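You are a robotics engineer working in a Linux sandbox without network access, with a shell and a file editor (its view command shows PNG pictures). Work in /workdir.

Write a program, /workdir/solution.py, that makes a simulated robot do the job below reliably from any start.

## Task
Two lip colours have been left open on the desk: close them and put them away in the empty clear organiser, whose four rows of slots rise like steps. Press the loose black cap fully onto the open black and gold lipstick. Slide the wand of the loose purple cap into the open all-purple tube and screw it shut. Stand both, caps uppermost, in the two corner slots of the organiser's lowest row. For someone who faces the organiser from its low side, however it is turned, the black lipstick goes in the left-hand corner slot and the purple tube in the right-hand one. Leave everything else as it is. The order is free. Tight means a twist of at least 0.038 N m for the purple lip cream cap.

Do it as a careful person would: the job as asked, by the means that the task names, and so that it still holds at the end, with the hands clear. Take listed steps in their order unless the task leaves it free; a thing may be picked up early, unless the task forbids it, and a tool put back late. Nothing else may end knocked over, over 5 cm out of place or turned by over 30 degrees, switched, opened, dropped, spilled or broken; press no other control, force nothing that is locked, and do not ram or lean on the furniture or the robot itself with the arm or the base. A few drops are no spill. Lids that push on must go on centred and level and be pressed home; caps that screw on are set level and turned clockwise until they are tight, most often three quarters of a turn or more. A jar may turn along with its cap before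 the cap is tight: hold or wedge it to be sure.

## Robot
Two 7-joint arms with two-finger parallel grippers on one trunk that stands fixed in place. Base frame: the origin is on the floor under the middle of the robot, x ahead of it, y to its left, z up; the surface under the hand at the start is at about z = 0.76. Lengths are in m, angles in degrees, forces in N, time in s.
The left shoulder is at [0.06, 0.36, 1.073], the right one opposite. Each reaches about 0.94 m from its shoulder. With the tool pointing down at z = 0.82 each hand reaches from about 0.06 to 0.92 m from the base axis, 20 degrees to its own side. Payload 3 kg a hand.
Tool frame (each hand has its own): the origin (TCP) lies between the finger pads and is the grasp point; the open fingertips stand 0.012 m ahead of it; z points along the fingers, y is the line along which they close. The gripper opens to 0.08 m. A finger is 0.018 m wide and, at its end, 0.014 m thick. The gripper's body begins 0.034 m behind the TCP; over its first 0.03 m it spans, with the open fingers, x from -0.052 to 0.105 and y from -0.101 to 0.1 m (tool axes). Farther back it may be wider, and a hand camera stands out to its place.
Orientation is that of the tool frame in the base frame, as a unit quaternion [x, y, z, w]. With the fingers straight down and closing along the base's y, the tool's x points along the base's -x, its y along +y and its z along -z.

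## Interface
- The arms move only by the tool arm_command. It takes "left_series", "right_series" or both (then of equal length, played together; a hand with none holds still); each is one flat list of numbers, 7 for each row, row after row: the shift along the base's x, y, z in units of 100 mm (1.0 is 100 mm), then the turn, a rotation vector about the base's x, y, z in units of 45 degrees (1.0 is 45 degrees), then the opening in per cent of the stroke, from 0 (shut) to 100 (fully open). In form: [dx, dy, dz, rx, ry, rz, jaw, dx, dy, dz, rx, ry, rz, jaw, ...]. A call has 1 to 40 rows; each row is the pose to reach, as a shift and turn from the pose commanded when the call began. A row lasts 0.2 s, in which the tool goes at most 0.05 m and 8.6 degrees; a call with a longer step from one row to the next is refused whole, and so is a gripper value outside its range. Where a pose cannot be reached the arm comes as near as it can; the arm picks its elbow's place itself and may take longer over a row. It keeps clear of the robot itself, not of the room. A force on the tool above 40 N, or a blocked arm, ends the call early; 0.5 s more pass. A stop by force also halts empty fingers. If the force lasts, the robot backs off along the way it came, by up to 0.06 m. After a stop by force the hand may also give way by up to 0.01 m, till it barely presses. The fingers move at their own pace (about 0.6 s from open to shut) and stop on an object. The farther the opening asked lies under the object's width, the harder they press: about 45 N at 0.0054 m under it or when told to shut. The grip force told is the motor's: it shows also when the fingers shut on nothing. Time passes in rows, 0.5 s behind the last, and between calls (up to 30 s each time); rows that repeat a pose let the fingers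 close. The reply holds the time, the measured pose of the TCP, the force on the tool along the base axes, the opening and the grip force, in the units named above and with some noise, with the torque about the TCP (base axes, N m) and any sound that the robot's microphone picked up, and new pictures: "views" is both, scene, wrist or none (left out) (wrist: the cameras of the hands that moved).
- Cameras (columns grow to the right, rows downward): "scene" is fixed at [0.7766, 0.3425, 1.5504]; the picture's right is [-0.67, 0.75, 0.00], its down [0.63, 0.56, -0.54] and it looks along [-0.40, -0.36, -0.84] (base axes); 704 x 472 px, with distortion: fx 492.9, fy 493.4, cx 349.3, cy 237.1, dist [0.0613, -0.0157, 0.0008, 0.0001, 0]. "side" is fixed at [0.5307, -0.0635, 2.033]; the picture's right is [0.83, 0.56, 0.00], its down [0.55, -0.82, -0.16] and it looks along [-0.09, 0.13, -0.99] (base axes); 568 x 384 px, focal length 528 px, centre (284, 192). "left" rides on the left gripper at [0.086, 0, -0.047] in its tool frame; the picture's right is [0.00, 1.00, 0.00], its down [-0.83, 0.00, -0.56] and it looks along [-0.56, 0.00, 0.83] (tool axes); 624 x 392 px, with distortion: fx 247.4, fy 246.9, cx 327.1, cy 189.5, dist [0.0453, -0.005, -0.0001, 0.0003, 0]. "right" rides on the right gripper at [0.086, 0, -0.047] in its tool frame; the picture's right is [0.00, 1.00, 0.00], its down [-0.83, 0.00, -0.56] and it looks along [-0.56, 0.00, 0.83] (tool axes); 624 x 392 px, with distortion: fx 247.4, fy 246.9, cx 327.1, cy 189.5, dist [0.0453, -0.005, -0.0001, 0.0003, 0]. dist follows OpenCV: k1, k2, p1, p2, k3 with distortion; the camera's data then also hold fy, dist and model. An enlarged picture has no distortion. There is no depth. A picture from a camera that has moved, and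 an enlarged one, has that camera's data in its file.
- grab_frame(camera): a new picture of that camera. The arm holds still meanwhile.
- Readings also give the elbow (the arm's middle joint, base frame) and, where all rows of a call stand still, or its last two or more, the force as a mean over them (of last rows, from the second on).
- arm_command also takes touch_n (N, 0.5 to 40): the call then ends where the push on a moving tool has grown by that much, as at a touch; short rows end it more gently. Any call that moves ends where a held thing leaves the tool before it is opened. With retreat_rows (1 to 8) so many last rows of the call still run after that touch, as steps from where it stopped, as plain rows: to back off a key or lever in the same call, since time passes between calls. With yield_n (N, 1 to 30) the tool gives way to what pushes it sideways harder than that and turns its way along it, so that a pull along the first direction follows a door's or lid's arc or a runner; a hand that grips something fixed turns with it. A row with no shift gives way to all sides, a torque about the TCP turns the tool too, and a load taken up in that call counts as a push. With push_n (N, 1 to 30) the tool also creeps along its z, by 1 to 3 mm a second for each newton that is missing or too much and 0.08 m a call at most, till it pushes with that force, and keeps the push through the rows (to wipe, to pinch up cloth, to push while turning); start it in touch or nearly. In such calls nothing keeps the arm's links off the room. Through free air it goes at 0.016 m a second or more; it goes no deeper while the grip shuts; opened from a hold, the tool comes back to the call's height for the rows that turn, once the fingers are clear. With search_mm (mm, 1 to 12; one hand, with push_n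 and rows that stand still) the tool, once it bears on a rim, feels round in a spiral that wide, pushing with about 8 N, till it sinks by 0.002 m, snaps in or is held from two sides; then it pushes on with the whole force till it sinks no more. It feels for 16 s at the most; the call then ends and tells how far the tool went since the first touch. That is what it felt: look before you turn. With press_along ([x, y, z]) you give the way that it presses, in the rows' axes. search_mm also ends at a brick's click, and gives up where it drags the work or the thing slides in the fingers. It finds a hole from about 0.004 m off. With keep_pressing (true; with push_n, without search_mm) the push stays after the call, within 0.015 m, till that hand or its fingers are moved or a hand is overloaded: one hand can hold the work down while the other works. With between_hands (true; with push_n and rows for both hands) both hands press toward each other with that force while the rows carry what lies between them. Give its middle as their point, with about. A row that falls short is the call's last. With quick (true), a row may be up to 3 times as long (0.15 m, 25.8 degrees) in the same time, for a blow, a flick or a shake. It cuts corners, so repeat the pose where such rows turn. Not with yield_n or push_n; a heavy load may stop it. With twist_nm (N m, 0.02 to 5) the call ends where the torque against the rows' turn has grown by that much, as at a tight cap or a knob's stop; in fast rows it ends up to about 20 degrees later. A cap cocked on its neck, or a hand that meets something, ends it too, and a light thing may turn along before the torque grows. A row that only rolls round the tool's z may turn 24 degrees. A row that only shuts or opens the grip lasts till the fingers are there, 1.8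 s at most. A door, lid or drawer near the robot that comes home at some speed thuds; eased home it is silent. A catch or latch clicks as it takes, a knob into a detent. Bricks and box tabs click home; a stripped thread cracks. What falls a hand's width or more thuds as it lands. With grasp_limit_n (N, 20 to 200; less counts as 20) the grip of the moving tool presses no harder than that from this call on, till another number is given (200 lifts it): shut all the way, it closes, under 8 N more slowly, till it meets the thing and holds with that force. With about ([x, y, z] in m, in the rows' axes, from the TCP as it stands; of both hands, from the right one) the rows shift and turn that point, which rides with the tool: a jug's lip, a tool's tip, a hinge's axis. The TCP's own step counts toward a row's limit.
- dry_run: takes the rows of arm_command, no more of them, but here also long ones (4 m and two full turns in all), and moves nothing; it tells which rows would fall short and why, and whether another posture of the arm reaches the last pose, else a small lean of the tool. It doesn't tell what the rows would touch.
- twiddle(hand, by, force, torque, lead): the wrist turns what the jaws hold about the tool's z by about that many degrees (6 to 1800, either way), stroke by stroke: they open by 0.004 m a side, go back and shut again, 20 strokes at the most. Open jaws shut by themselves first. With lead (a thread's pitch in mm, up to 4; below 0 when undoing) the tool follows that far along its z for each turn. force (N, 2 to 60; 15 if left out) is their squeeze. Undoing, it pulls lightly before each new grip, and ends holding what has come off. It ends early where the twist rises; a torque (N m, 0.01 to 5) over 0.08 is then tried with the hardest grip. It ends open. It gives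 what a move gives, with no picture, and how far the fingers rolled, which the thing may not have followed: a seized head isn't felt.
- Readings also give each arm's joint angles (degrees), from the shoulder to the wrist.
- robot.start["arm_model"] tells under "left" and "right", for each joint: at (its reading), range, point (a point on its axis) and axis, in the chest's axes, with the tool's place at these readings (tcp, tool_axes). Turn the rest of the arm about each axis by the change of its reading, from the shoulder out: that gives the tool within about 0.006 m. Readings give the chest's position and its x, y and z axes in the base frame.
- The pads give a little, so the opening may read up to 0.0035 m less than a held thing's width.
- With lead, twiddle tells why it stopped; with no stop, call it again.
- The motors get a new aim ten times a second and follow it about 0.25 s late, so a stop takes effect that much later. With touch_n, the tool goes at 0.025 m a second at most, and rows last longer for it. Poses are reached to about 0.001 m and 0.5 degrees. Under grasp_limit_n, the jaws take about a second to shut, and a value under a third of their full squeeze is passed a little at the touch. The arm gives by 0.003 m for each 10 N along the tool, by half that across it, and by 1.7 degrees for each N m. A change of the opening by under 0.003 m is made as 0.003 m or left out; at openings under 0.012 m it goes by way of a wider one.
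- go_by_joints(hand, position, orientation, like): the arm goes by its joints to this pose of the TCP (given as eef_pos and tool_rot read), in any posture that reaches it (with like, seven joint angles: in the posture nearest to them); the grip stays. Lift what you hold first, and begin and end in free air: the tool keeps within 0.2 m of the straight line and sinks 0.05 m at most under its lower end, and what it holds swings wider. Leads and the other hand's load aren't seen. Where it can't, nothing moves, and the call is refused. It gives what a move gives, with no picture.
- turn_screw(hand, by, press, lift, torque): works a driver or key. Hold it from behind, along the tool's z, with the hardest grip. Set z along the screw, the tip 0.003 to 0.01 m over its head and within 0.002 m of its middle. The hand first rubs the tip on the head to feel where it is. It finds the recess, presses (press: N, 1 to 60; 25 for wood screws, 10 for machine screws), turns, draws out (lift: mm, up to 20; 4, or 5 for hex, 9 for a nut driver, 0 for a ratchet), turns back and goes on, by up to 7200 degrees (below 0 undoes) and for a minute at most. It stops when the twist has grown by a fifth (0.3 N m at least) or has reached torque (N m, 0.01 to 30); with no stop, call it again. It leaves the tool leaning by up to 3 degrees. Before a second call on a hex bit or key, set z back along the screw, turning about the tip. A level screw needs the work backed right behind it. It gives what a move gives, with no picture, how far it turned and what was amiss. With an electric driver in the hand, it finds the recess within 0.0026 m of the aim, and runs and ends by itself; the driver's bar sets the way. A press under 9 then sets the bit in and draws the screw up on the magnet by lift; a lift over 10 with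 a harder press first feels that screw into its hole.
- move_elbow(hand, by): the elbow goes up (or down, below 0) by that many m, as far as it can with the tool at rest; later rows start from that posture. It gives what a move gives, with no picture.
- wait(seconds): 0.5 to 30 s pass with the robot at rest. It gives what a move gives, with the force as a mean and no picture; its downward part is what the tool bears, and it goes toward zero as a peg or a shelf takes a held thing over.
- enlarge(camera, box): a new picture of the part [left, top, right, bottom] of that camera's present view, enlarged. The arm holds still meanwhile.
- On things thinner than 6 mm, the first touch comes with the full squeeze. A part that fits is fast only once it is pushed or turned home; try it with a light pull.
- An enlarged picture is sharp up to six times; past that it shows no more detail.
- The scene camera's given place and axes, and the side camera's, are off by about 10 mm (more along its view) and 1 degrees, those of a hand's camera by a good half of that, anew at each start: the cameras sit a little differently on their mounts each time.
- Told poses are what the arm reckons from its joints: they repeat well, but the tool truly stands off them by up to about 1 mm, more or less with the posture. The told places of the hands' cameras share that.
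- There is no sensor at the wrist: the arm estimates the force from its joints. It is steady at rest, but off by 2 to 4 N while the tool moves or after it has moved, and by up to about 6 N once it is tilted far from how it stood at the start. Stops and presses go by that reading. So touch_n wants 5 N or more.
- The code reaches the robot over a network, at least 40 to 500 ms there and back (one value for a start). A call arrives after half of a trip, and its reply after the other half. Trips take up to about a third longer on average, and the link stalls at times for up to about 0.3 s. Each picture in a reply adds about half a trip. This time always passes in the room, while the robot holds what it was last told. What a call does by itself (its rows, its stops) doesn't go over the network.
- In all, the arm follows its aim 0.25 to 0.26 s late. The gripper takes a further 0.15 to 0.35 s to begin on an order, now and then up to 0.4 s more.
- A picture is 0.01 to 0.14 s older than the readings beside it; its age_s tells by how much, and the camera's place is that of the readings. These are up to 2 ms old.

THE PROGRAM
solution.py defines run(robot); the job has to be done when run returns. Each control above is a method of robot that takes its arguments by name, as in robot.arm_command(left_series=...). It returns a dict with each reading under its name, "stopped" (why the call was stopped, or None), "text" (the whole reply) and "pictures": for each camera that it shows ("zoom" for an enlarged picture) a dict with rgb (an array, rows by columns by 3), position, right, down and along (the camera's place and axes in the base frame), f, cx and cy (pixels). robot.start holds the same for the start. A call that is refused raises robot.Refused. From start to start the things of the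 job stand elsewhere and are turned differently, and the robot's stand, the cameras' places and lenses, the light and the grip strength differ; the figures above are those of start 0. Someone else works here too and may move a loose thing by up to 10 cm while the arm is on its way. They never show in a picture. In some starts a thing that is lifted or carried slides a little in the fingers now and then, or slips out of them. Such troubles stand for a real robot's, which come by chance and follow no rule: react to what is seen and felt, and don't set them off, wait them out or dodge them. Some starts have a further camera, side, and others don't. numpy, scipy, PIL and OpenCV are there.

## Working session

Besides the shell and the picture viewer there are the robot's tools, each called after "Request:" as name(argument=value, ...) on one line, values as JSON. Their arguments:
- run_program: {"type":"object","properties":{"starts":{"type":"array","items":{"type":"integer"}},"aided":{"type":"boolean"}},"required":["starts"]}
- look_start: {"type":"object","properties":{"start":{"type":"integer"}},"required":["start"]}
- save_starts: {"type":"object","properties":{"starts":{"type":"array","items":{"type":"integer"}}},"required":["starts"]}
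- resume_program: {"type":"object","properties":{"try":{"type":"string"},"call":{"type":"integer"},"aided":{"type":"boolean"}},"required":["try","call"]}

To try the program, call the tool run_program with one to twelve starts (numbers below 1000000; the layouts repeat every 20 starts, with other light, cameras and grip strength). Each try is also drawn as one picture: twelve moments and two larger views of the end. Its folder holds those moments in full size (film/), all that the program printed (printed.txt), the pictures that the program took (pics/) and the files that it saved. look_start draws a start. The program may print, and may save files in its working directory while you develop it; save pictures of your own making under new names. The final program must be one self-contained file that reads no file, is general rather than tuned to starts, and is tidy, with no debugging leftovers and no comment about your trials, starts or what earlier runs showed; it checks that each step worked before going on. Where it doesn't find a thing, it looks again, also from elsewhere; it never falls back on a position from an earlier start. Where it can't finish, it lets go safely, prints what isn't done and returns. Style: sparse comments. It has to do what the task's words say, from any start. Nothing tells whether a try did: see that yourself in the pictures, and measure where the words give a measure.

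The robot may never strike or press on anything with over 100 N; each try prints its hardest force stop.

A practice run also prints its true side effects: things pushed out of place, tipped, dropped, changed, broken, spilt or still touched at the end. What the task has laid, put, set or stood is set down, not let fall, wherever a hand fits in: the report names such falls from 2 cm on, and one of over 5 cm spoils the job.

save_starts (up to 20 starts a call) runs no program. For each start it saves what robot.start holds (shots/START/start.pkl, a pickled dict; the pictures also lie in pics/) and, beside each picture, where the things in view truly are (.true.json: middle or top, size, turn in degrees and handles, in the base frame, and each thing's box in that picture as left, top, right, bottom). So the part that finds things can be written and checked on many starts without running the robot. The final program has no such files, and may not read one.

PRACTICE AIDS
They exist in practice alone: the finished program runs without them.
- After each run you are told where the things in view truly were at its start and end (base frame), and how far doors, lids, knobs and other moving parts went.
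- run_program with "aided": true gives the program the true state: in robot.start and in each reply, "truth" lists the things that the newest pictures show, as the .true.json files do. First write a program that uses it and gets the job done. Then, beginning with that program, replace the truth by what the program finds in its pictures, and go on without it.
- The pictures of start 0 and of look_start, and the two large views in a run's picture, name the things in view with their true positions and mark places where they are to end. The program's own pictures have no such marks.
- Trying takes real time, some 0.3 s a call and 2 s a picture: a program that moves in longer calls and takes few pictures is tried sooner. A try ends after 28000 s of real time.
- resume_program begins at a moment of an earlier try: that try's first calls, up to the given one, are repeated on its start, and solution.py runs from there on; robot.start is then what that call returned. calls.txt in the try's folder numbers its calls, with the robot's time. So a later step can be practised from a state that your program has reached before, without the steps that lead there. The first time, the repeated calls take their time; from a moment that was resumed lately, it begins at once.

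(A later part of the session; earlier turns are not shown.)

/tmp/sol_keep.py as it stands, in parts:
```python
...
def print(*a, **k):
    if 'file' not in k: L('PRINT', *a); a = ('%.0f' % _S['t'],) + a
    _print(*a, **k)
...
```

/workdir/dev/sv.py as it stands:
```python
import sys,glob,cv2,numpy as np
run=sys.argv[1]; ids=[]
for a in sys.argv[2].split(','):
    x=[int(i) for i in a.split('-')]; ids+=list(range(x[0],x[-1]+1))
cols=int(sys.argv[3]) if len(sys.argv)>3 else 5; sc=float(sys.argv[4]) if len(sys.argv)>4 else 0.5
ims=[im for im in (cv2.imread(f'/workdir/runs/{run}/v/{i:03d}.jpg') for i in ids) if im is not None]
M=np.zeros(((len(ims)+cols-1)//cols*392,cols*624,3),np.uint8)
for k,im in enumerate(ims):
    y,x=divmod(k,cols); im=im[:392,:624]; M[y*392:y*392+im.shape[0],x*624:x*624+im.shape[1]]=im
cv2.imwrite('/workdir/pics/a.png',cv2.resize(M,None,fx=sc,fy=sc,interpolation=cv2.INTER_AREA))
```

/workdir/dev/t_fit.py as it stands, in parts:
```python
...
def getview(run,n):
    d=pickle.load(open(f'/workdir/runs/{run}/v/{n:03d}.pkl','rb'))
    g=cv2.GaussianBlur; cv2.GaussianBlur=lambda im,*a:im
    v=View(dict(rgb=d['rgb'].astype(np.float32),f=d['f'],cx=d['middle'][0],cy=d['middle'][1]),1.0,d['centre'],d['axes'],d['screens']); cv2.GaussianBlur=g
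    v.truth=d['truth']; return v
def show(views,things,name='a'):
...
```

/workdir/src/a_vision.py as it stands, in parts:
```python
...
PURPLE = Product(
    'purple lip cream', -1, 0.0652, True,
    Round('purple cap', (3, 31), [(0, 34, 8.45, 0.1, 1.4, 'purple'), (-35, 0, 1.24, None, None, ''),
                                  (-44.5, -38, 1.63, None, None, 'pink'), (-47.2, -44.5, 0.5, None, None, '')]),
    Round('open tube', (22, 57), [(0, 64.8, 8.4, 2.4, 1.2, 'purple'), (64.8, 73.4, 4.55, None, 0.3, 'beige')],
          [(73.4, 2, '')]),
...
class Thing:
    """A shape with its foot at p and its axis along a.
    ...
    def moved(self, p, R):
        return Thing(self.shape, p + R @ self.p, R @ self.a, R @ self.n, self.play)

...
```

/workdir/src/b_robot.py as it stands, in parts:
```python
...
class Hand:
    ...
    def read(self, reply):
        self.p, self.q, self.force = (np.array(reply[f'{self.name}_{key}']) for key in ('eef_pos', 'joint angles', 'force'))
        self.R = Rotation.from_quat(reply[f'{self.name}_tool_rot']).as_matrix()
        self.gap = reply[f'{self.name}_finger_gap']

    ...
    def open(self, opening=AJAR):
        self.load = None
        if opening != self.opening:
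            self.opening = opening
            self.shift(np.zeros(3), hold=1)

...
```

```bash
cd /workdir; sed -n 1,420p src/c_job.py
```

```text
# ---------------------------------------------------------------- the job

# Where the right hand presents things to the left: the point it grips, the thing's axis, and its own side of it.
STAGE = np.array([0.49, 0.0, 0.94])
STAGE_AXIS = unit([0.383, 0.663, 0.643])
STAGE_OUT = turn(STAGE_AXIS, 45) @ unit(across(UP, STAGE_AXIS))
YAWS = sorted(range(-165, 181, 15), key=abs)
# Places to look from: side, position and lean.
LOOKOUTS = [(1, (0.52, 0.20, 1.02), 40), (-1, (0.52, -0.20, 1.02), 40), (-1, (0.62, -0.02, 1.02), 5),
            (1, (0.62, 0.22, 1.02), 10), (-1, (0.62, -0.28, 1.02), 10), (1, (0.45, 0.0, 1.0), 30),
            (1, (0.48, 0.45, 1.02), 25), (-1, (0.48, -0.45, 1.02), 25)]
ORGANISER_LOOKOUTS = [(-1, (0.62, -0.02, 1.02), 5), (1, (0.62, 0.12, 1.02), 5), (-1, (0.66, -0.12, 1.02), 12),
                      (1, (0.52, 0.05, 1.02), 10)]


def slanted(point, axis, out):
    """A grip on a thing's side, tipped by 30 degrees so that the thing's top end stays free."""
    c, s = np.cos(np.radians(30)), np.sin(np.radians(30))
    return point + 0.0078 * out, frame(s * axis - c * out, c * axis + s * out)


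def slanted_grips(thing):
    return [slanted(thing.at(thing.shape.side_grip), thing.a, unit(across(UP, thing.a)))]


def top_grips(thing):
    return [(thing.at(thing.shape.top_grip), frame(-thing.a, tool_down(yaw)[:, 0])) for yaw in YAWS]


def plain_grips(thing):
    out = unit(across(UP, thing.a))
    return [(thing.centre + 0.0055 * out, frame(-out, sign * thing.a)) for sign in (1, -1)]


def carrying(load, foot, elevation=90):
    """Hand poses that put a load's foot at a point, with its axis raised by this angle."""
    lean = (np.degrees(np.arctan2(load.a[2], load.a[0])) + elevation + 90) % 180 - 90
    return [(foot - R @ load.p, R) for R in (tool_down(yaw, lean) for yaw in YAWS)]


def aligned(hand, foot, axis):
    """The pose nearest to the present one that puts the load's foot here and its axis along this one."""
    R = Rotation.align_vectors([axis], [hand.held.a])[0].as_matrix() @ hand.R
    return foot - R @ hand.load.p, R


class Job(Rig):
    """The left hand carries caps and closed products by their tops; the right picks up what lies and holds it."""

    def __init__(self, robot):
        super().__init__(robot)
        self.capped, self.closed = set(), set()

    # ---- seeing

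    def prepare(self):
        for hand, product, (_, p, lean) in zip(self.hands, (BLACK, PURPLE), LOOKOUTS):
            if hand.white is None:
                hand.travel(np.array(p), tool_down(0, lean))
                hand.calibrate()
                self.scan(hand, hand.look(), [product.cap, product.body])

    def lookouts(self, places):
        """Bring one hand after another to where it overlooks the desk, empty hands first."""
        places = [(self.hands[side < 0], np.array(p), tool_down(0, lean)) for side, p, lean in places]
        for hand, p, R in sorted(places, key=lambda place: place[0].load is not None):
            if abs(p[1]) < 0.15 or min(h.side * h.p[1] for h in self.hands) < 0.15:
                self.make_way(hand, p, R)
            if hand.load is None:
                hand.open(WIDE)
            hand.travel(p, R)
            yield hand, hand.look()

    def scan(self, hand, view, shapes):
        """Enlarge what looks like these shapes, and note those that bear it out."""
        organiser = self.known.get(ORGANISER)
        for shape in shapes:
            for guess in sorted(search_desk(view, shape, 3), key=lambda thing: -thing.colour)[:3]:
                best = self.known.get(shape)
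                if guess.colour < 0.3 or (best and best.quality > 0.55):
                    break
                close = hand.look(np.array([[*guess.centre, shape.top - shape.low]]), 0)
                thing = best_of(close, search_desk(close, shape, 3, guess.centre, 0.025))
                if organiser and length(guess.centre - organiser.p) < 0.14:
                    propped = best_of(close, search_aloft(close, shape, guess.centre))
                    if propped and propped.quality > max(0.5, thing.quality + 0.15 if thing else 0):
                        thing = propped
                if thing and thing.quality > (best.quality if best else 0.4):
                    self.known[shape] = thing

    def locate(self, product):
        """Find the parts that no hand holds or, once the cap has been on, the whole."""
        parts = [shape for shape in (product.cap, product.body) if not any(hand.holds(shape) for hand in self.hands)]
        if product.whole in self.known or all(shape in self.known for shape in parts):
            return
        shapes = [product.whole] * (product in self.capped and len(parts) == 2) + parts
        own_side_first = sorted(LOOKOUTS[:2], key=lambda place: -place[0] * product.corner)
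        for hand, view in self.lookouts(own_side_first + LOOKOUTS[2:]):
            self.scan(hand, view, [shape for shape in shapes if shape not in self.known])
            apart = all(shape in self.known for shape in parts)
            if product.whole in self.known and (product in self.closed or not apart):
                self.forget(*parts)
                return
            if apart:
                self.forget(product.whole)
                self.closed.discard(product)
                return
        missing = [shape.name for shape in parts if shape not in self.known]
        self.forget(*parts)
        raise Setback('not found: ' + ', '.join(missing))

    def locate_organiser(self):
        if ORGANISER in self.known:
            return
        for hand, view in self.lookouts(ORGANISER_LOOKOUTS):
            for spot in organiser_spots(view, 3):
                for _ in range(2):
                    close = hand.look(np.array([[*(spot + UP * 0.03), 0.12]]), 0)
                    close.blockers = self.besides(ORGANISER) + [hand.held] * bool(hand.load)
                    found = search_organiser(close, spot)
                    if found is None or found.support < 0.6:
                        break
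                    if found.support > 0.85 and length(found.p - spot) < 0.02:
                        self.known[ORGANISER] = found
                        return
                    spot = found.p
        raise Setback('not found: organiser')

    def refresh(self, hand, shape):
        """Look again at a thing on the desk; it is forgotten if it is no longer about there."""
        thing = self.known.pop(shape)
        view = hand.look(thing.balls(), 0.015)
        view.blockers = self.besides(shape) + [hand.held] * bool(hand.load)
        if shape is ORGANISER:
            shifts = lattice([0, -0.003, 0.003], [0, -0.003, 0.003], [0])
            found, least = best_of(view, [thing.moved(shift, np.eye(3)) for shift in shifts]), 0.75
        else:
            found, least = best_of(view, [copy(thing)] + search_around(view, thing, 0.012, 15)), 0.35
        if found.quality < least:
            raise Setback(f'the {shape.name} is not where it was')
        self.known[shape] = found
        return found

    def check_load(self, hand):
        """See how the load sits in the fingers now."""
        held = hand.held
        view = hand.look(held.balls(), 0.012)
        found = best_of(view, [hand.held] + search_around(view, held, 0.012, 25))
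        if found.quality < 0.25:
            self.lay_down(hand)
            raise Setback(f'the {held.shape.name} sat badly in the {hand.name} hand')
        hand.keep(found)

    def measure(self, things, near):
        """Fit things round a point as the left hand sees them; the right looks too while it holds the last of them."""
        balls = np.concatenate([thing.balls() for thing in things])
        balls = balls[length(balls[:, :3] - near) < 0.065]
        views, things = [self.left.look(balls, 0.006)], [copy(thing) for thing in things]
        if self.right.load:
            views.append(self.right.look(balls, 0.006))
            views[1].doubt *= 25
            things[-1].give = 0.0015
        things = best_fit(views, jittered(things, 10), 0.003)
        for thing in things:
            if thing.quality < 0.2:
                raise Setback(f'the {thing.shape.name} was not seen where it should be')
        return things

    # ---- handling

    def choose(self, hand, poses, target=None):
        """The first of these poses that the arm reaches, those well clear of all things but the target first."""
        rooms = [min(clearance(p, R, self.besides(target)), 0.012) // 0.003 for p, R in poses]
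        for room, pose in sorted(zip(rooms, poses), key=lambda pair: -pair[0]):
            if room > 0 and hand.crossing(*pose) < 0.18 and hand.arm.reaches(*pose):
                return pose
        raise OutOfReach(f'the {hand.name} hand finds no room or reach')

    def grasp(self, hand, shape, grips):
        if hand.load:
            self.lay_down(hand)
        p, R = self.choose(hand, grips(self.known[shape]), shape)
        self.make_way(hand, p, R)
        hand.open()
        hand.travel(p - 0.075 * R[:, 2], R)
        for back in (0.028, 0.0):
            thing = self.refresh(hand, shape)
            p, R = min(grips(thing), key=lambda pose: length(rotvec(pose[1] @ hand.R.T)))
            if back:
                hand.move(p - back * R[:, 2], R, speed=0.08, hold=1)
        hand.settle(p - 0.025 * R[:, 2], R)
        hand.creep(p, R)
        hand.grip(self.known.pop(shape))

    def free_spot(self, view):
        """A bare place in the middle of the desk, away from the known things."""
        middle = np.array([0.48, -0.02, DESK])
        spots = view.ground(DESK, 0.02, middle, 0.17)
        if len(spots) == 0:
            raise Setback('no free place is in view')
        patch = lattice(np.arange(-0.08, 0.081, 0.008), np.arange(-0.04, 0.041, 0.008), [0])
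        score = 10 * view.sample(view.maps['plain'], spots[:, None] + patch).mean(1) - length(spots - middle)
        for thing in self.known.values():
            score -= 5 * (0.11 - length((spots[:, None] - thing.balls()[:, :3])[..., :2]).min(1)).clip(0)
        return spots[score.argmax()]

    def lay_down(self, hand):
        """Set the load down gently at a free place: standing if it is held by its top and can stand."""
        _, view = next(self.lookouts([(hand.side, (0.55, 0.04 * hand.side - 0.02, 1.02), 25)]))
        spot, load = self.free_spot(view), hand.load
        shape, middle = load.shape, (load.shape.low + load.shape.top) / 2
        elevation = 0 if load.a[2] > -0.7 else 152 if shape.low < 0 else 90
        poses = [(spot - R @ load.at(middle) * [1, 1, 0] + UP * (hand.hang(R) + 0.012), R)
                 for _, R in carrying(load, spot, elevation)]
        p, R = self.choose(hand, poses)
        self.make_way(hand, p, R)
        hand.travel(p + UP * 0.03, R)
        hand.move(p, R, speed=0.04)
        hand.feed(-UP, 0.025, 0.001, 4)
        held = hand.held
        hand.open()
        hand.back_off()
        axis, height = (UP, 0) if elevation == 90 else (unit(across(held.a, UP)), shape.radius)
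        self.known[shape] = Thing(shape, [*(held.at(middle) - axis * middle)[:2], DESK + height], axis)

    def bring_near(self, shape):
        """Move a lying thing to the middle of the desk with whichever hand gets at it."""
        for hand in sorted(self.hands, key=lambda hand: -hand.side * self.known[shape].centre[1]):
            with suppress(OutOfReach):
                self.grasp(hand, shape, plain_grips)
            if hand.holds(shape):
                self.lay_down(hand)
                raise Setback(f'the {shape.name} had to be moved to a free place first')
        self.forget(shape)
        raise Setback(f'neither hand gets at the {shape.name}')

    def present(self, shape):
        """The right hand takes up a lying thing and holds it out, top end toward the left hand."""
        right, stage = self.right, slanted(STAGE, STAGE_AXIS, STAGE_OUT)
        if not right.holds(shape):
            try:
                self.grasp(right, shape, slanted_grips)
            except OutOfReach:
                self.bring_near(shape)
        if not right.is_at(*stage, 0.02):
            self.make_way(right, *stage)
            right.travel(*stage)
        self.check_load(right)

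    def embrace(self, side, tilt=0, look=True):
        """Bring the open left hand round the top of what the right holds, its camera toward this side."""
        def pose(thing, back):
            return thing.at(thing.shape.top_grip + back), frame(-thing.a, side) @ turn([0, 1, 0], tilt)

        left, thing = self.left, self.right.held
        if look:
            if left.load:
                self.lay_down(left)
                raise Setback('the left hand had to be emptied first')
            left.open()
            if length(left.p - thing.at(thing.shape.top)) > 0.07:
                left.travel(*pose(thing, 0.09))
            left.move(*pose(thing, 0.04), speed=0.08, hold=1)
            thing, = self.measure([thing], thing.at(thing.shape.top - 0.02))
            left.settle(*pose(thing, 0.025))
        left.creep(*pose(thing, 0))
        left.settle(*pose(thing, 0))
        return thing

    def take_over(self, tilt=0):
        thing = self.embrace(-STAGE_OUT, tilt)
        self.left.grip(thing)
        self.right.open()
        self.right.back_off(0.05)
        self.left.back_off(0.03)

    def line_up(self, body, lead, gap):
        """Bring the cap's part at the height lead onto the body's axis, this far from the body's top."""
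        left, top = self.left, body.shape.top
        for _ in range(4):
            left.settle(*aligned(left, body.at(top + gap - lead), body.a))
            cap, body = self.measure([left.held, body], body.at(top + gap / 2))
            left.load = cap.moved(-left.R.T @ left.p, left.R.T)
            if length(across(cap.at(lead) - body.p, body.a)) < 0.002:
                break
        return body

    def enter(self, body, lead, gap):
        """Feed the cap's part at the height lead past the body's top, trying a little aside where it is stopped."""
        left = self.left
        gauge, limit = (self.right, 3) if self.right.load else (left, 4)
        for aside in ((0, 0), (0, 0), (0.7, 0), (-0.7, 0), (0, 0.6), (0, -0.6), (1.4, 0), (-1.4, 0)):
            body = self.line_up(body, lead, gap)
            line = body.at(body.shape.top) + left.R[:, :2] @ aside / 1000
            left.settle(*aligned(left, line + body.a * (0.004 - lead), body.a))
            if not left.feed(-body.a, 0.008, 0.001, limit, gauge, line, lead):
                return body
        raise Setback(f'the {left.load.shape.name} kept meeting the rim of the {body.shape.name}')

    def press(self, product, body):
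        """Press the held cap home, harder only as long as it neither snaps nor reaches its seat."""
        left, self.heard = self.left, ''
        for force in (12, 18, 26):
            bears = left.feed(-body.a, 0.016, 0.0012, force, self.right if self.right.load else left, left.held.p)
            if not bears:
                break
            if 'snap' in self.heard or (force > 12 and (left.held.p - body.p) @ body.a < product.seat + 0.0007):
                self.closed.add(product)
                return
        raise Setback(f'the {product.cap.name} did not go home')

    def join(self, product):
        """Put the cap, which the left hand holds, onto the body."""
        left, right, shape = self.left, self.right, product.body
        clear = shape.top - product.cap.low + 0.024
        if right.holds(shape):
            body = right.held
            R = frame(-body.a, np.cross(STAGE_OUT, body.a))
            left.travel(body.at(clear) - R @ left.load.p, R)
        else:
            p, R = self.choose(left, carrying(left.load, self.known[shape].at(product.seat)), shape)
            self.make_way(left, p, R)
            left.travel(p + UP * (clear - product.seat), R)
            body = self.refresh(left, shape)
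        self.check_load(left)
        if product.screws:
            body = self.enter(body, product.cap.low, 0.007)
            self.capped.add(product)
            left.creep(*aligned(left, body.at(shape.top + 0.005), body.a))
            body = self.enter(body, 0.0, 0.004)
            left.feed(-body.a, 0.005, 0.0007, 3, right)
            left.open()
            right.keep(Thing(product.whole, body.p, body.a))
            self.screw(product, False)
            return
        # From a smaller gap, the dark inside of the sleeve would merge with the cap's outline.
        body = self.enter(body, 0.0, 0.024)
        self.capped.add(product)
        self.forget(shape)
        left.creep(*aligned(left, body.at(product.seat + 0.01), body.a))
        self.press(product, body)
        left.keep(Thing(product.whole, left.held.at(-product.seat), left.held.a))
        if right.load:
            right.open()
            right.back_off(0.05)

    def screw(self, product, approach):
        """Turn the cap until the twist stops it at once, then see that no gap is left."""
        self.embrace(np.cross(STAGE_OUT, STAGE_AXIS), look=approach)
        stops = 0
        for _ in range(7):
            text = self.call('twiddle', hand='left', by=360, force=20, torque=0.08, lead=2)['text']
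            rolled = re.search(r'fingers rolled: *(-?[\d.]+)', text)
            stops = stops + 1 if 'twist' in text and rolled and abs(float(rolled[1])) < 15 else 0
            if stops == 2:
                break
        self.left.opening = self.left.gap
        self.left.open()
        self.left.back_off(0.04)
        whole = self.right.held
        cap, body = (Thing(shape, whole.at(h), whole.a, whole.n) for shape, h in ((product.cap, product.seat), (product.body, 0)))
        cap.give = 0.0015
        cap, body = self.measure([cap, body], cap.p)
        if stops < 2 or (cap.p - body.p) @ body.a > product.seat + 0.0015:
            raise Setback(f'the {product.cap.name} did not come tight')
        self.closed.add(product)

    def slot(self, product):
        organiser = self.known[ORGANISER]
        return organiser.at(-1.5 * SLOT_PITCH) + np.cross(UP, organiser.a) * 2.5 * SLOT_PITCH * product.corner + UP * SLOT_FLOOR

    def tilt_for(self, product):
        """The least tilt of the left hand's grip with which it reaches the slot."""
        top = self.slot(product) + UP * product.whole.top
        for tilt in (0, -15, -28):
            if any(self.left.arm.reaches(top + UP * 0.02, tool_down(yaw, tilt)) for yaw in (0, -30)):
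                break
        return tilt

    def put_away(self, product):
        left, hover = self.left, UP * (SLOT_WALL + 0.012)
        p, R = self.choose(left, carrying(left.load, self.slot(product)))
        self.make_way(left, p, R)
        left.travel(p + hover, R)
        for _ in range(3):
            self.check_load(left)
            self.refresh(left, ORGANISER)
            slot = self.slot(product)
            p, R = aligned(left, slot + hover, UP)
            there = left.is_at(p, R)
            left.settle(p, R)
            if there:
                break
        left.creep(p - UP * 0.008, R)
        if left.feed(-UP, 0.02, 0.002, 6, line=slot):
            raise Setback(f'the {product.name} met a wall of the slot')
        left.creep(p - hover + UP * 0.006, R)
        if not left.feed(-UP, 0.016, 0.001, 4):
            raise Setback(f'the {product.name} met no floor')
        left.open()
        self.known[product.whole] = Thing(product.whole, slot, UP, play=4)
        left.shift(UP * 0.055, speed=0.06, hold=1)

    # ---- the whole job

    def in_place(self, product):
        whole = self.known.get(product.whole)
        return bool(whole and whole.stands and length((whole.p - self.slot(product))[:2]) < 0.009)

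    def finish(self, product):
        """Take a product from whatever state it is in to its slot."""
        left, right = self.hands
        self.prepare()
        self.locate_organiser()
        if not (left.holds(product.whole) or right.holds(product.whole)):
            self.locate(product)
        if self.in_place(product):
            return
```

```bash
cd /workdir; sed -n 420,500p src/c_job.py; cat dev/build.sh; cat dev/faults.py; cat dev/sum.sh; ls dev; cat dev/t_fit.py
```

```text
            return
        whole = self.known.get(product.whole)
        if whole and whole.stands:
            self.grasp(left, product.whole, top_grips)
            if not product.screws and product not in self.closed:
                self.press(product, Thing(product.body, whole.p - UP * product.seat, UP))
        elif whole or right.holds(product.whole):
            self.present(product.whole)
            if product.screws and product not in self.closed:
                self.screw(product, True)
        elif not left.holds(product.whole):
            if product.cap in self.known and self.known[product.cap].stands:
                self.grasp(left, product.cap, top_grips)
            elif not left.holds(product.cap):
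                self.present(product.cap)
                self.take_over()
            if right.holds(product.body) or product.screws or not self.known[product.body].stands:
                self.present(product.body)
            self.join(product)
        if right.holds(product.whole):
            self.take_over(self.tilt_for(product))
        self.put_away(product)
        self.refresh(left, product.whole)
        if not self.in_place(product):
            raise Setback(f'the {product.name} is not in its slot')

    def recover(self):
        """Draw the hands back from whatever they are at."""
        for hand in self.hands:
            with suppress(Setback):
                if hand.load is None:
                    hand.open(max(hand.opening, AJAR))
                if (hand is self.left or hand.load is None) and (hand.p[2] < 0.93 or hand.side * hand.p[1] < 0.15):
                    hand.back_off()

    def complete(self, product):
        """Keep at a product until it is in place or the setbacks repeat; then let go."""
        setbacks = Counter()
        while setbacks.total() < 16 and max(setbacks.values(), default=0) < 4:
            try:
                self.finish(product)
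                return True
            except Setback as setback:
                print(f'{product.name}: {setback}')
                setbacks[str(setback)] += 1
                self.recover()
        for hand in self.hands:
            with suppress(Setback):
                if hand.load:
                    self.lay_down(hand)
        return False

    def review(self):
        """A last look from above; what is no longer where it was left is forgotten."""
        hand, _ = next(self.lookouts(ORGANISER_LOOKOUTS))
        for shape in list(self.known):
            with suppress(Setback):
                self.refresh(hand, shape)


def run(robot):
    job = Job(robot)
    for product in (BLACK, PURPLE):
        job.complete(product)
    with suppress(Setback):
        job.review()
    undone = [product.name for product in (BLACK, PURPLE) if not job.complete(product)]
    for hand in job.hands:
        with suppress(Setback):
            hand.park()
    print('Not done: ' + ', '.join(undone) if undone else 'Both are closed and stand in their slots.')
#!/bin/bash
cd /workdir; cat src/a_vision.py src/b_robot.py src/c_job.py > solution.py
[ "$1" = final ] || cat dev/hooks.py >> solution.py
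[ -n "$2" ] && cat "$2" >> solution.py
python3 -m py_compile solution.py && rm -rf __pycache__ && wc solution.py


# ======== injected faults (dev only)
_F = dict(rng=None, drops=0, max=2, p=0.13, moves=1)
_call0 = Rig.call
def _fcall(self, control, **k):
    if _F['rng'] is None:
        _F['rng'] = np.random.default_rng(int(abs(self.robot.start['left_eef_pos'][0]) * 1e4) + SEED)
    rng = _F['rng']
    for hand in self.hands:
        key = hand.name + '_series'
        if hand.load and _F['drops'] < _F['max'] and hand.load.shape.name in DROP:
            if key in k and length(np.array(k[key][-7:-4])) > 0.3 and 'touch_n' not in k and rng.random() < _F['p']:
                rows = np.array(k[key]).reshape(-1, 7); i = rng.integers(len(rows)); rows = rows[:i + 3]; rows[i:, 6] = 40
                _F['drops'] += 1; print('INJECT drop', hand.load.shape.name, hand.p.round(3))
                self.robot.arm_command(**{key: rows.ravel().tolist()})
                return _call0(self, control, **{key: [0, 0, 0, 0, 0, 0, 0] * 3})
    return _call0(self, control, **k)
Rig.call = _fcall
_grasp0 = Job.grasp
def _fgrasp(self, hand, shape, grips):
    if _F['moves'] and _F['rng'].random() < 0.15:
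        _F['moves'] -= 1; t = self.known[shape]; d = headings(10)[_F['rng'].integers(36)] * _F['rng'].uniform(0.01, 0.08)
        t.p = t.p + d; print('INJECT move', shape.name, d.round(3))
    return _grasp0(self, hand, shape, grips)
Job.grasp = _fgrasp
SEED = 0
DROP = ('black cap', 'closed lipstick', 'purple cap', 'open tube', 'closed tube', 'open lipstick')
#!/bin/bash
# short summary of runs: dev/sum.sh 017
for d in /workdir/runs/$1_start*; do echo "== $(basename $d)"; grep "PRINT\|REFUSED\|>> enter\|<< feed\|>> lay_down\|tilt_for\|Traceback\|Error\|heard" $d/dev.log | sed -e 's/.*heard: /heard:/' -e 's/^ *[0-9.]* c[0-9]* //' -e 's/<< feed True/T/;s/<< feed False/F/;s/>> enter */E/;s/REFUSED go_by_joints.*/RJ/' | tr '\n' ' ' | cut -c1-900; echo; done
base0.py
build.sh
calib.pkl
calib.py
calib2.pkl
calib2.py
collect1.py
collect2.py
collect3.py
cols.py
exp1.py
faults.py
hooks.py
kin.py
mont.py
motion0.py
res1.py
search.py
search2.py
search3.py
showlog.py
sum.sh
summ.py
sv.py
t_col.py
t_fit.py
t_fit2.py
t_reach.py
t_reach2.py
t_vis.py
vis0.py
import sys,pickle,time,copy
exec(open('/workdir/src/a_vision.py').read()+open('/workdir/src/b_robot.py').read()+open('/workdir/src/c_job.py').read())
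np.set_printoptions(precision=2,suppress=True,linewidth=160)
def getview(run,n):
    d=pickle.load(open(f'/workdir/runs/{run}/v/{n:03d}.pkl','rb'))
    g=cv2.GaussianBlur; cv2.GaussianBlur=lambda im,*a:im
    v=View(dict(rgb=d['rgb'].astype(np.float32),f=d['f'],cx=d['middle'][0],cy=d['middle'][1]),1.0,d['centre'],d['axes'],d['screens']); cv2.GaussianBlur=g
    v.truth=d['truth']; return v
def show(views,things,name='a'):
    ims=[]
    for v in views:
        im=np.clip(v.rgb[...,::-1]*140,0,255).astype(np.uint8).copy()
        for t in things:
            X,N,ok=visible(v,t,things)
            for uv,o in zip(v.pixel(X),ok): cv2.circle(im,tuple(np.clip(uv*16,-1e6,1e6).astype(int).tolist()),14,(0,255,0) if o else (0,0,255),-1,cv2.LINE_AA,4)
        ims.append(im)
    cv2.imwrite(f'/workdir/pics/{name}.png',np.hstack(ims))
if __name__=='__main__':
    V=[getview('013_start1',n) for n in (41,42)]
    Rl,Rr=V[0].screens[0][1],V[0].screens[1][1]
    rng=np.random.default_rng(1); res=[]; t0=time.time()
    for k in range(40):
        cap=Thing(PURPLE.cap,np.array([529.4,73.1,1006.6])/1000,[0.341,0.689,0.64],Rl[:,1],0.4); tube=Thing(PURPLE.body,np.array([482.1,-16.2,926])/1000,[0.381,0.672,0.634],Rr[:,1],0.4); tube.give=0.0015
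        for t in (cap,tube): t.nudge(np.r_[across(rng.normal(0,0.0012,3),t.n),t.n*rng.normal(0,0.02)])
        vs=[copy.copy(v) for v in V]; vs[1].doubt=vs[1].doubt*25
        fit(vs,[cap,tube],0.003)
        res.append(np.r_[across(cap.at(-0.047)-tube.at(0.0734),tube.a)@Rl[:,:2]*1000,np.degrees(np.cross(cap.a,tube.a)@Rl[:,:2]),cap.quality,tube.quality])
    res=np.array(res); best=res[(res[:,4]+res[:,5]).argmax()]; print('best',best,(time.time()-t0)/40)
    bad=np.abs(res[:,:2]-best[:2]).max(1)>0.3; print('bad',bad.sum(),'sd good',res[~bad].std(0)); print(res[bad][:8])
```

```bash
cd /workdir; cat dev/hooks.py 2>/dev/null | head -150; python3 dev/sv.py 021_start6 56-61 3 1
```

```text
# ======== dev hooks
import os, pickle, time, traceback, json
np.set_printoptions(precision=2, suppress=True, linewidth=200)
_log = open('dev.log', 'w', buffering=1); os.makedirs('v', exist_ok=True)
_S = dict(n=0, pending=[], t=0, calls=0, job=None, truth={}, raw=[])
def L(*a): print('%6.1f c%d' % (_S['t'], _S['calls']), *a, file=_log)
def _mm(v): return np.round(np.array(v) * 1000, 1)
def _desc(t): return '%s p%s a%s q%.2f/%.2f' % (t.shape.name, _mm(t.p), t.a.round(3).tolist(), t.colour, t.support)
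def _flush(keep):
    while len(_S['pending']) > keep:
        v = _S['pending'].pop(0)
        im = np.clip(v.rgb[..., ::-1] * 140, 0, 255).astype(np.uint8).copy(); txt = v.tag
        for t in v.drawn:
            X, N, ok = visible(v, t, v.drawn); txt += ' %.2f/%.2f' % (t.colour, t.support)
            for uv, o in zip(v.pixel(X), ok): cv2.circle(im, tuple(np.clip(uv * 16, -1e6, 1e6).astype(int).tolist()), 20, (0, 255, 0) if o else (0, 0, 255), -1, cv2.LINE_AA, 4)
        cv2.putText(im, txt, (4, 24), 0, 0.8, (0, 255, 255), 2); cv2.imwrite('v/%03d.jpg' % v.n, im)
_look = Hand.look
def look(self, *a, **k):
    _flush(1); v = _look(self, *a, **k); v.n = _S['n']; _S['n'] += 1
    v.tag = '%d %s %s' % (v.n, self.name[0], traceback.extract_stack()[-2].name); v.drawn = []; _S['pending'].append(v); L('look', v.tag)
    pickle.dump(dict(rgb=v.rgb.astype(np.float16), f=v.f, middle=v.middle, centre=v.centre, axes=v.axes, screens=v.screens, truth=_S['truth'].copy()), open('v/%03d.pkl' % v.n, 'wb'))
    return v
Hand.look = look
_best = best_fit
def best_fit(views, guesses, reach=0.002):
    b = _best(views, guesses, reach)
    for v in views: v.drawn = [copy(t) for t in b]
    L('  best', *[_desc(t) for t in b], 'others', ' '.join('%.2f' % sum(t.quality for t in g) for g in guesses))
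    return b
_call = Rig.call
_NAMES = ('black lipstick', 'black lipstick cap', 'purple lip cream', 'purple lip cream cap', 'front row first slot', 'front row sixth slot')
class _Robot:
    def __init__(self, r): self.r = r; self.start = r.start; self.Refused = r.Refused
    def __getattr__(self, name):
        def f(**k):
            _S['calls'] += 1
            try: rep = getattr(self.r, name)(**k)
            except self.r.Refused as e: L('REFUSED', name, e); raise
            _S['t'] = rep.get('time', _S['t'])
            if name == 'enlarge':
                for t in rep.get('truth') or []:
                    if t['name'] in _NAMES:
                        d = (t.get('centre') or t.get('top'), t.get('yaw'), t.get('tilt'))
                        if _S['truth'].get(t['name']) != d: L('  truth', t['name'], d)
                        _S['truth'][t['name']] = d
            else:
                extra = [l for l in rep['text'].split('\n') if not l.startswith(('left_', 'right_', 'chest', 'time', 'left joints', 'right joints'))]
                h = 'left' if 'left_series' in k or k.get('hand') == 'left' else 'right'
                who = '<'.join(f.name for f in traceback.extract_stack()[-3:-9:-1] if f.name not in ('shift', 'w', 'call', 'finish', 'complete', 'run'))
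                L('   .', name if name != 'arm_command' else len(k[h + '_series']) // 7, h[0], _mm(rep[h + '_eef_pos']), 'g', rep[h + '_finger_gap'], 'Fl', rep['left_force'], 'Fr', rep['right_force'], 'j7', rep[h + '_joint angles'][6], who, *extra)
            return rep
        return f
def _wrap(cls, name, res=False):
    f = getattr(cls, name)
    def w(self, *a, **k):
        if not res: L('>>', name, *[getattr(x, 'name', '') for x in a])
        r = f(self, *a, **k)
        if res: L('<<', name, r)
        return r
    setattr(cls, name, w)
for _n in ('locate', 'locate_organiser', 'grasp', 'lay_down', 'present', 'take_over', 'line_up', 'enter', 'press', 'join', 'screw', 'put_away', 'recover'): _wrap(Job, _n)
_wrap(Hand, 'feed', True); _wrap(Job, 'tilt_for', True)
_keep = Hand.keep
def keep(self, thing): _keep(self, thing); L('  keep', self.name, _desc(self.load))
Hand.keep = keep
_print = print
def print(*a, **k):
    if 'file' not in k: L('PRINT', *a); a = ('%.0f' % _S['t'],) + a
    _print(*a, **k)
_run = run
def run(robot):
    try: _run(_Robot(robot))
    except Exception: L(traceback.format_exc()); raise
    finally: _flush(0)
```

View /workdir/pics/a.png

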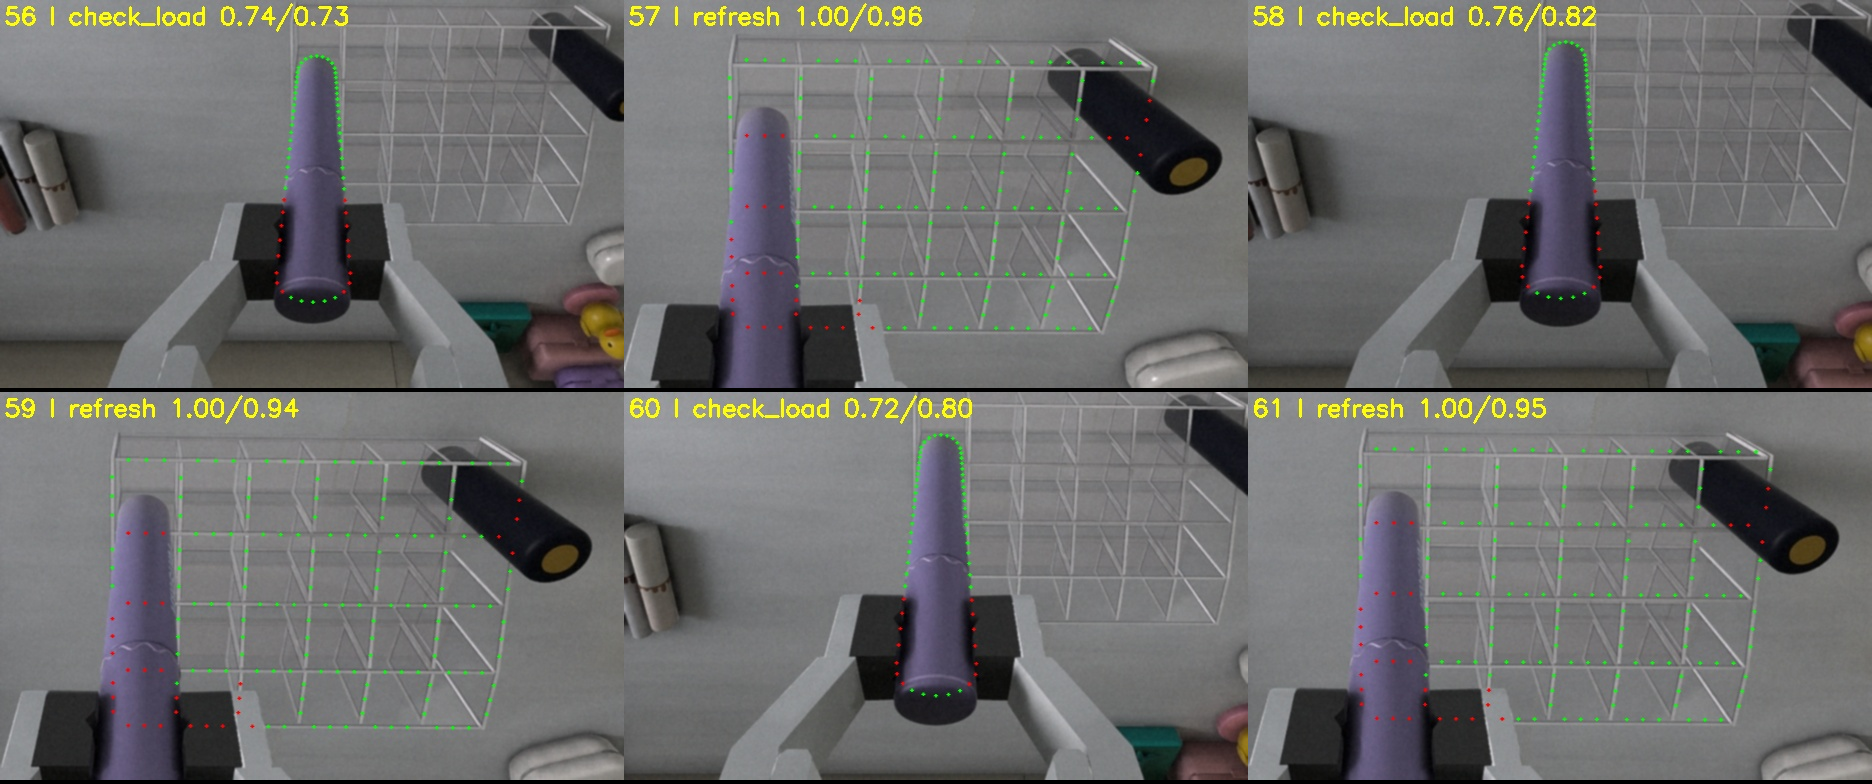

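```bash
cd /workdir; grep -n "look 5[4-9]\|look 6[0-9]" runs/021_start6/dev.log | head -3; awk '/look 54 /,/look 68 /' runs/021_start6/dev.log | cut -c1-230 | grep -v "\. 1 l" | head -90
```

```text
445: 429.2 c311 look 54 l measure
446: 429.2 c312 look 55 r measure
463: 450.0 c324 look 56 l check_load
 429.2 c311 look 54 l measure
 429.2 c312 look 55 r measure
 429.2 c312   best closed tube p[482.3 -15.  924.8] a[0.384, 0.653, 0.652] q0.83/0.97 others 0.80 0.80 0.80 0.80 0.80 0.80 0.80 0.74 0.80 0.80
 431.3 c313    . 3 l [526.4  58.7 998.5] g 0.0364 Fl [2.7, 3.6, 0.4] Fr [-2.0, 2.0, 0.7] j7 -82.2 move<settle<embrace<take_over
 433.4 c314    . 7 l [516.   42.7 982. ] g 0.0364 Fl [2.9, 0.7, 0.4] Fr [-2.0, 2.3, 0.7] j7 -82.8 move<creep<embrace<take_over
 434.5 c315    . 2 l [516.3  42.9 981.9] g 0.0364 Fl [1.6, 3.0, 1.0] Fr [-1.3, 2.5, 1.0] j7 -82.1 move<settle<embrace<take_over
 436.0 c316    . 2 l [516.3  42.9 982. ] g 0.016 Fl [1.5, 2.9, 1.1] Fr [-1.4, 2.4, 1.1] j7 -82.1 grip<take_over
 436.0 c316   keep left closed tube p[-0.4 -0.  88.2] a[0.001, 0.0, -1.0] q1.00/0.00
 437.5 c317    . 2 r [493.   -5.9 943.6] g 0.0364 Fl [1.6, 2.9, 1.0] Fr [-1.5, 2.1, 1.4] j7 62.6 open<take_over
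 439.2 c318    . 5 r [499.7 -54.3 951.4] g 0.0364 Fl [1.3, 3.2, 1.7] Fr [-0.9, 4.3, 1.4] j7 63.3 back_off<take_over
 440.5 c319    . 3 l [ 527.6   62.2 1001. ] g 0.016 Fl [0.0, 1.5, 1.0] Fr [-1.0, 4.4, 1.3] j7 -81.5 back_off<take_over
 440.5 c319 >> put_away purple lip cream
 444.7 c320    . 17 r [ 480.5 -393.   949.9] g 0.0364 Fl [1.5, 4.3, 0.5] Fr [1.4, -0.7, 0.3] j7 -4.4 move<travel<park<make_way<put_away
 445.8 c321    . 2 r [ 479.7 -392.4  949.9] g 0.0364 Fl [2.2, 3.9, 1.2] Fr [0.7, 0.4, -1.7] j7 -3.6 move<travel<park<make_way<put_away
 448.7 c322    . 11 l [603.4 -31.5 944. ] g 0.016 Fl [-0.6, 0.2, 1.6] Fr [-1.2, 0.6, -1.0] j7 34.9 move<travel<put_away
 450.0 c323    . 3 l [602.5 -32.7 897.8] g 0.016 Fl [-0.4, 0.9, 1.8] Fr [-1.1, -0.5, 0.4] j7 35.2 move<travel<put_away
 450.0 c324   truth purple lip cream ([0.601, -0.033, 0.847], -155.0, 0)
 450.0 c324   truth purple lip cream cap ([0.601, -0.033, 0.868], 110.0, 0)
 450.0 c324 look 56 l check_load
 450.0 c324   best closed tube p[604.6 -33.2 806.6] a[-0.054, 0.007, 0.999] q0.74/0.73 others 0.49 0.54
 450.0 c324   keep left closed tube p[-2.  -0.  91.2] a[0.054, 0.0, -0.999] q1.00/0.00
 450.0 c325 look 57 l refresh
 450.0 c325   best organiser p[639.1  29.9 760. ] a[1.0, 0.003, 0.0] q1.00/0.96 others 0.94 0.84 0.54 0.96 0.84 0.52 0.94 0.84 0.93
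 452.0 c326    . 2 l [604.6 -32.6 900. ] g 0.016 Fl [-0.2, -0.8, 1.8] Fr [1.0, 0.6, -1.5] j7 33.7 move<settle<put_away
 452.0 c327   truth purple lip cream ([0.6, -0.033, 0.849], -155.0, 3)
 452.0 c327   truth purple lip cream cap ([0.602, -0.033, 0.871], 110.0, 3)
 452.0 c327 look 58 l check_load
 452.0 c327   best closed tube p[602.1 -33.1 808.2] a[-0.016, 0.007, 1.0] q0.76/0.82 others 0.62 0.62
 452.0 c327   keep left closed tube p[-2.5 -0.  91.8] a[0.071, 0.0, -0.997] q1.00/0.00
 452.0 c328 look 59 l refresh
 452.0 c328   best organiser p[641.   30.2 760.2] a[1.0, 0.001, 0.0] q1.00/0.94 others 0.94 0.84 0.53 0.93 0.53 0.48 0.94 0.84 0.94
 453.9 c329    . 2 l [606.8 -32.5 901.4] g 0.016 Fl [-0.7, -1.5, 0.7] Fr [0.9, 0.2, -1.3] j7 33.2 move<settle<put_away
 453.9 c330   truth purple lip cream ([0.602, -0.033, 0.851], -155.0, 4)
 453.9 c330   truth purple lip cream cap ([0.603, -0.033, 0.872], 110.0, 4)
 453.9 c330 look 60 l check_load
 453.9 c330   best closed tube p[602.7 -33.  809.3] a[0.004, 0.006, 1.0] q0.72/0.80 others 0.57 0.54 0.47
 453.9 c330   keep left closed tube p[-2.7 -0.  92.2] a[0.069, 0.0, -0.998] q1.00/0.00
 453.9 c331 look 61 l refresh
 453.9 c331   best organiser p[639.   30.1 759.7] a[1.0, 0.003, 0.0] q1.00/0.95 others 0.93 0.85 0.52 0.95 0.48 0.53 0.93 0.85 0.93
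 455.9 c332    . 2 l [606.4 -32.1 901. ] g 0.016 Fl [1.3, 0.4, 2.1] Fr [1.0, 0.1, -1.4] j7 33.2 move<settle<put_away
 457.0 c333    . 2 l [604.9 -32.6 900.7] g 0.016 Fl [0.6, -1.5, 1.9] Fr [1.0, 0.1, -1.4] j7 33.3 move<settle<put_away
 458.1 c334    . 2 l [604.9 -32.6 892.8] g 0.016 Fl [-0.3, 1.0, 1.6] Fr [0.9, 0.2, -1.3] j7 33.2 move<creep<put_away
 468.9 c346 << feed True
 468.9 c346 PRINT purple lip cream: the purple lip cream met a wall of the slot
 468.9 c346 >> recover
 470.6 c347    . 5 l [604.5 -34.  932.3] g 0.016 Fl [0.9, -0.2, 0.5] Fr [-0.4, -0.2, -1.2] j7 33.6 back_off<recover
 470.6 c347 >> locate_organiser
 470.6 c347 >> put_away purple lip cream
 473.8 c350    . 3 l [604.9 -32.3 900.6] g 0.016 Fl [-0.5, 0.2, 0.0] Fr [-1.1, 0.7, 0.0] j7 33.1 move<travel<put_away
 473.8 c351   truth purple lip cream ([0.6, -0.033, 0.85], -155.0, 4)
 473.8 c351   truth purple lip cream cap ([0.601, -0.033, 0.871], 109.0, 4)
 473.8 c351 look 62 l check_load
 473.8 c351   best closed tube p[601.1 -32.9 808.4] a[0.003, 0.007, 1.0] q0.75/0.80 others 0.59 0.58 0.53
 473.8 c351   keep left closed tube p[-2.7 -0.  92.3] a[0.067, 0.0, -0.998] q1.00/0.00
 473.8 c352 look 63 l refresh
 473.8 c352   best organiser p[641.1  30.  760. ] a[1.0, 0.001, 0.0] q1.00/0.94 others 0.94 0.83 0.53 0.55 0.50 0.22 0.94 0.83 0.94
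 475.7 c353    . 2 l [607. -33. 901.] g 0.016 Fl [1.1, 0.9, 0.9] Fr [-1.2, 0.6, -0.1] j7 33.5 move<settle<put_away
 476.8 c354    . 2 l [607.5 -32.1 893.8] g 0.016 Fl [0.7, -0.4, 1.6] Fr [-1.2, 0.7, 0.1] j7 33.0 move<creep<put_away
 485.9 c364 << feed False
 487.3 c365    . 4 l [606.4 -32.5 861.5] g 0.016 Fl [1.5, 0.1, 3.8] Fr [-1.2, 0.8, 0.0] j7 32.9 move<creep<put_away
 500.1 c379 << feed True
 501.6 c380    . 2 l [606.4 -32.8 849.5] g 0.036 Fl [0.2, 2.3, 4.2] Fr [-1.2, 0.8, 0.0] j7 32.9 open<put_away
 503.5 c381    . 6 l [606.3 -32.7 904.4] g 0.036 Fl [1.4, 1.8, 1.0] Fr [-1.2, 0.8, -0.1] j7 33.2 put_away
 503.5 c382   truth front row first slot ([0.602, 0.092, 0.763], -90.0, None)
 503.5 c382   truth purple lip cream ([0.6, -0.033, 0.8], -155.0, 0)
 503.5 c382   truth purple lip cream cap ([0.6, -0.033, 0.821], 110.0, 0)
 503.5 c382 look 64 l refresh
 503.5 c382   best closed tube p[607.2 -34.1 763.2] a[-0.07, 0.013, 0.997] q0.88/0.67 others 0.49 0.59
 506.6 c383    . 10 l [480.  340.2 950.3] g 0.036 Fl [0.3, 0.9, 2.2] Fr [-1.3, 1.6, -1.6] j7 5.5 move<travel<park<make_way<lookouts
 507.7 c384    . 2 l [480.2 340.1 950.1] g 0.036 Fl [0.8, 0.7, 3.6] Fr [-2.1, 1.5, -1.3] j7 6.2 move<travel<park<make_way<lookouts
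 509.9 c385    . 2 r [ 479.8 -392.5  949.8] g 0.0796 Fl [0.9, 0.7, 3.6] Fr [-2.1, 1.6, -1.4] j7 -3.6 open<lookouts<review
 512.9 c386    . 11 r [ 619.3  -19.3 1021. ] g 0.0796 Fl [-0.2, 0.7, 2.2] Fr [-0.2, 1.3, 0.3] j7 33.8 move<travel<lookouts<review
 514.0 c387    . 2 r [ 620.6  -20.1 1019.2] g 0.0796 Fl [0.6, 0.4, 1.9] Fr [0.3, 0.8, 0.2] j7 33.1 move<travel<lookouts<review
 514.0 c388 look 65 r lookouts
 514.0 c389 look 66 r refresh
 514.0 c389   best closed lipstick p[601.9  92.4 763. ] a[-0.001, 0.001, 1.0] q0.74/0.95 others 0.70 0.67
 514.0 c390 look 67 r refresh
 514.0 c390   best organiser p[639.7  30.4 759.9] a[1.0, -0.002, 0.0] q1.00/0.91 others 0.91 0.65 0.91 0.91 0.65 0.53 0.49 0.22 0.49
 514.0 c391 look 68 r refresh
```

```bash
cd /workdir; cat > dev/t_fit3.py <<'E'
exec(open('/workdir/dev/t_fit.py').read().split("if __name__")[0])
v=getview('021_start6',56)
for y in (240,270,285,295,305,315,322,330): print(y, v.rgb[y,312], {k:round(float(m[y,312]),2) for k,m in v.maps.items()})
r,g,b=v.rgb.transpose(2,0,1); blue=(b-g)*100/(r+g+b+0.3); red=(r-g)*100/(r+g+b+0.3)
print(blue[[240,270,285,295,305,315,330],312],red[[240,270,285,295,305,315,330],312])
print('pad',v.rgb[270,250],blue[270,250],'black',v.rgb[60,590],blue[60,590],red[60,590])
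p,R,_=v.screens[0]
t=Thing(PURPLE.whole,[-0.0004,0,0.0882],[0,0,-1],np.array([0.,1,0]),0.4).moved(p,R)
show([v],[t])
cv2.imwrite('/workdir/pics/b.png',v.maps['purple']*255)
E
python3 dev/t_fit3.py; python3 - <<'E'
import cv2,numpy as np
a=cv2.imread('/workdir/pics/a.png');b=cv2.imread('/workdir/pics/b.png');cv2.imwrite('/workdir/pics/a.png',cv2.resize(np.hstack([a,b]),None,fx=1.4,fy=1.4))
E
```

```text
240 [0.57 0.53 0.72] {'black': 0.0, 'gold': 0.0, 'purple': 1.0, 'pink': 0.0, 'beige': 0.0, 'plain': 0.0}
270 [0.56 0.51 0.69] {'black': 0.0, 'gold': 0.0, 'purple': 1.0, 'pink': 0.0, 'beige': 0.0, 'plain': 0.0}
285 [0.49 0.44 0.6 ] {'black': 0.0, 'gold': 0.0, 'purple': 1.0, 'pink': 0.0, 'beige': 0.0, 'plain': 0.0}
295 [0.23 0.22 0.28] {'black': 1.0, 'gold': 0.0, 'purple': 0.85, 'pink': 0.0, 'beige': 0.0, 'plain': 0.0}
305 [0.2  0.18 0.21] {'black': 1.0, 'gold': 0.0, 'purple': 0.15, 'pink': 0.0, 'beige': 0.0, 'plain': 0.0}
315 [0.18 0.17 0.19] {'black': 1.0, 'gold': 0.0, 'purple': 0.0, 'pink': 0.0, 'beige': 0.0, 'plain': 0.0}
322 [0.25 0.25 0.26] {'black': 1.0, 'gold': 0.0, 'purple': 0.0, 'pink': 0.0, 'beige': 0.0, 'plain': 0.0}
330 [0.63 0.63 0.63] {'black': 0.0, 'gold': 0.0, 'purple': 0.0, 'pink': 0.0, 'beige': 0.0, 'plain': 1.0}
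[8.96 9.08 8.42 5.97 3.4  2.06 0.02] [2.29 2.65 2.63 1.71 1.68 0.54 0.  ]
pad [0.11 0.11 0.1 ] -1.6730685 black [0.14 0.14 0.21] 9.189004 -0.1554823[ WARN:0@0.272] global loadsave.cpp:1063 imwrite_ Unsupported depth image for selected encoder is fallbacked to CV_8U.
```

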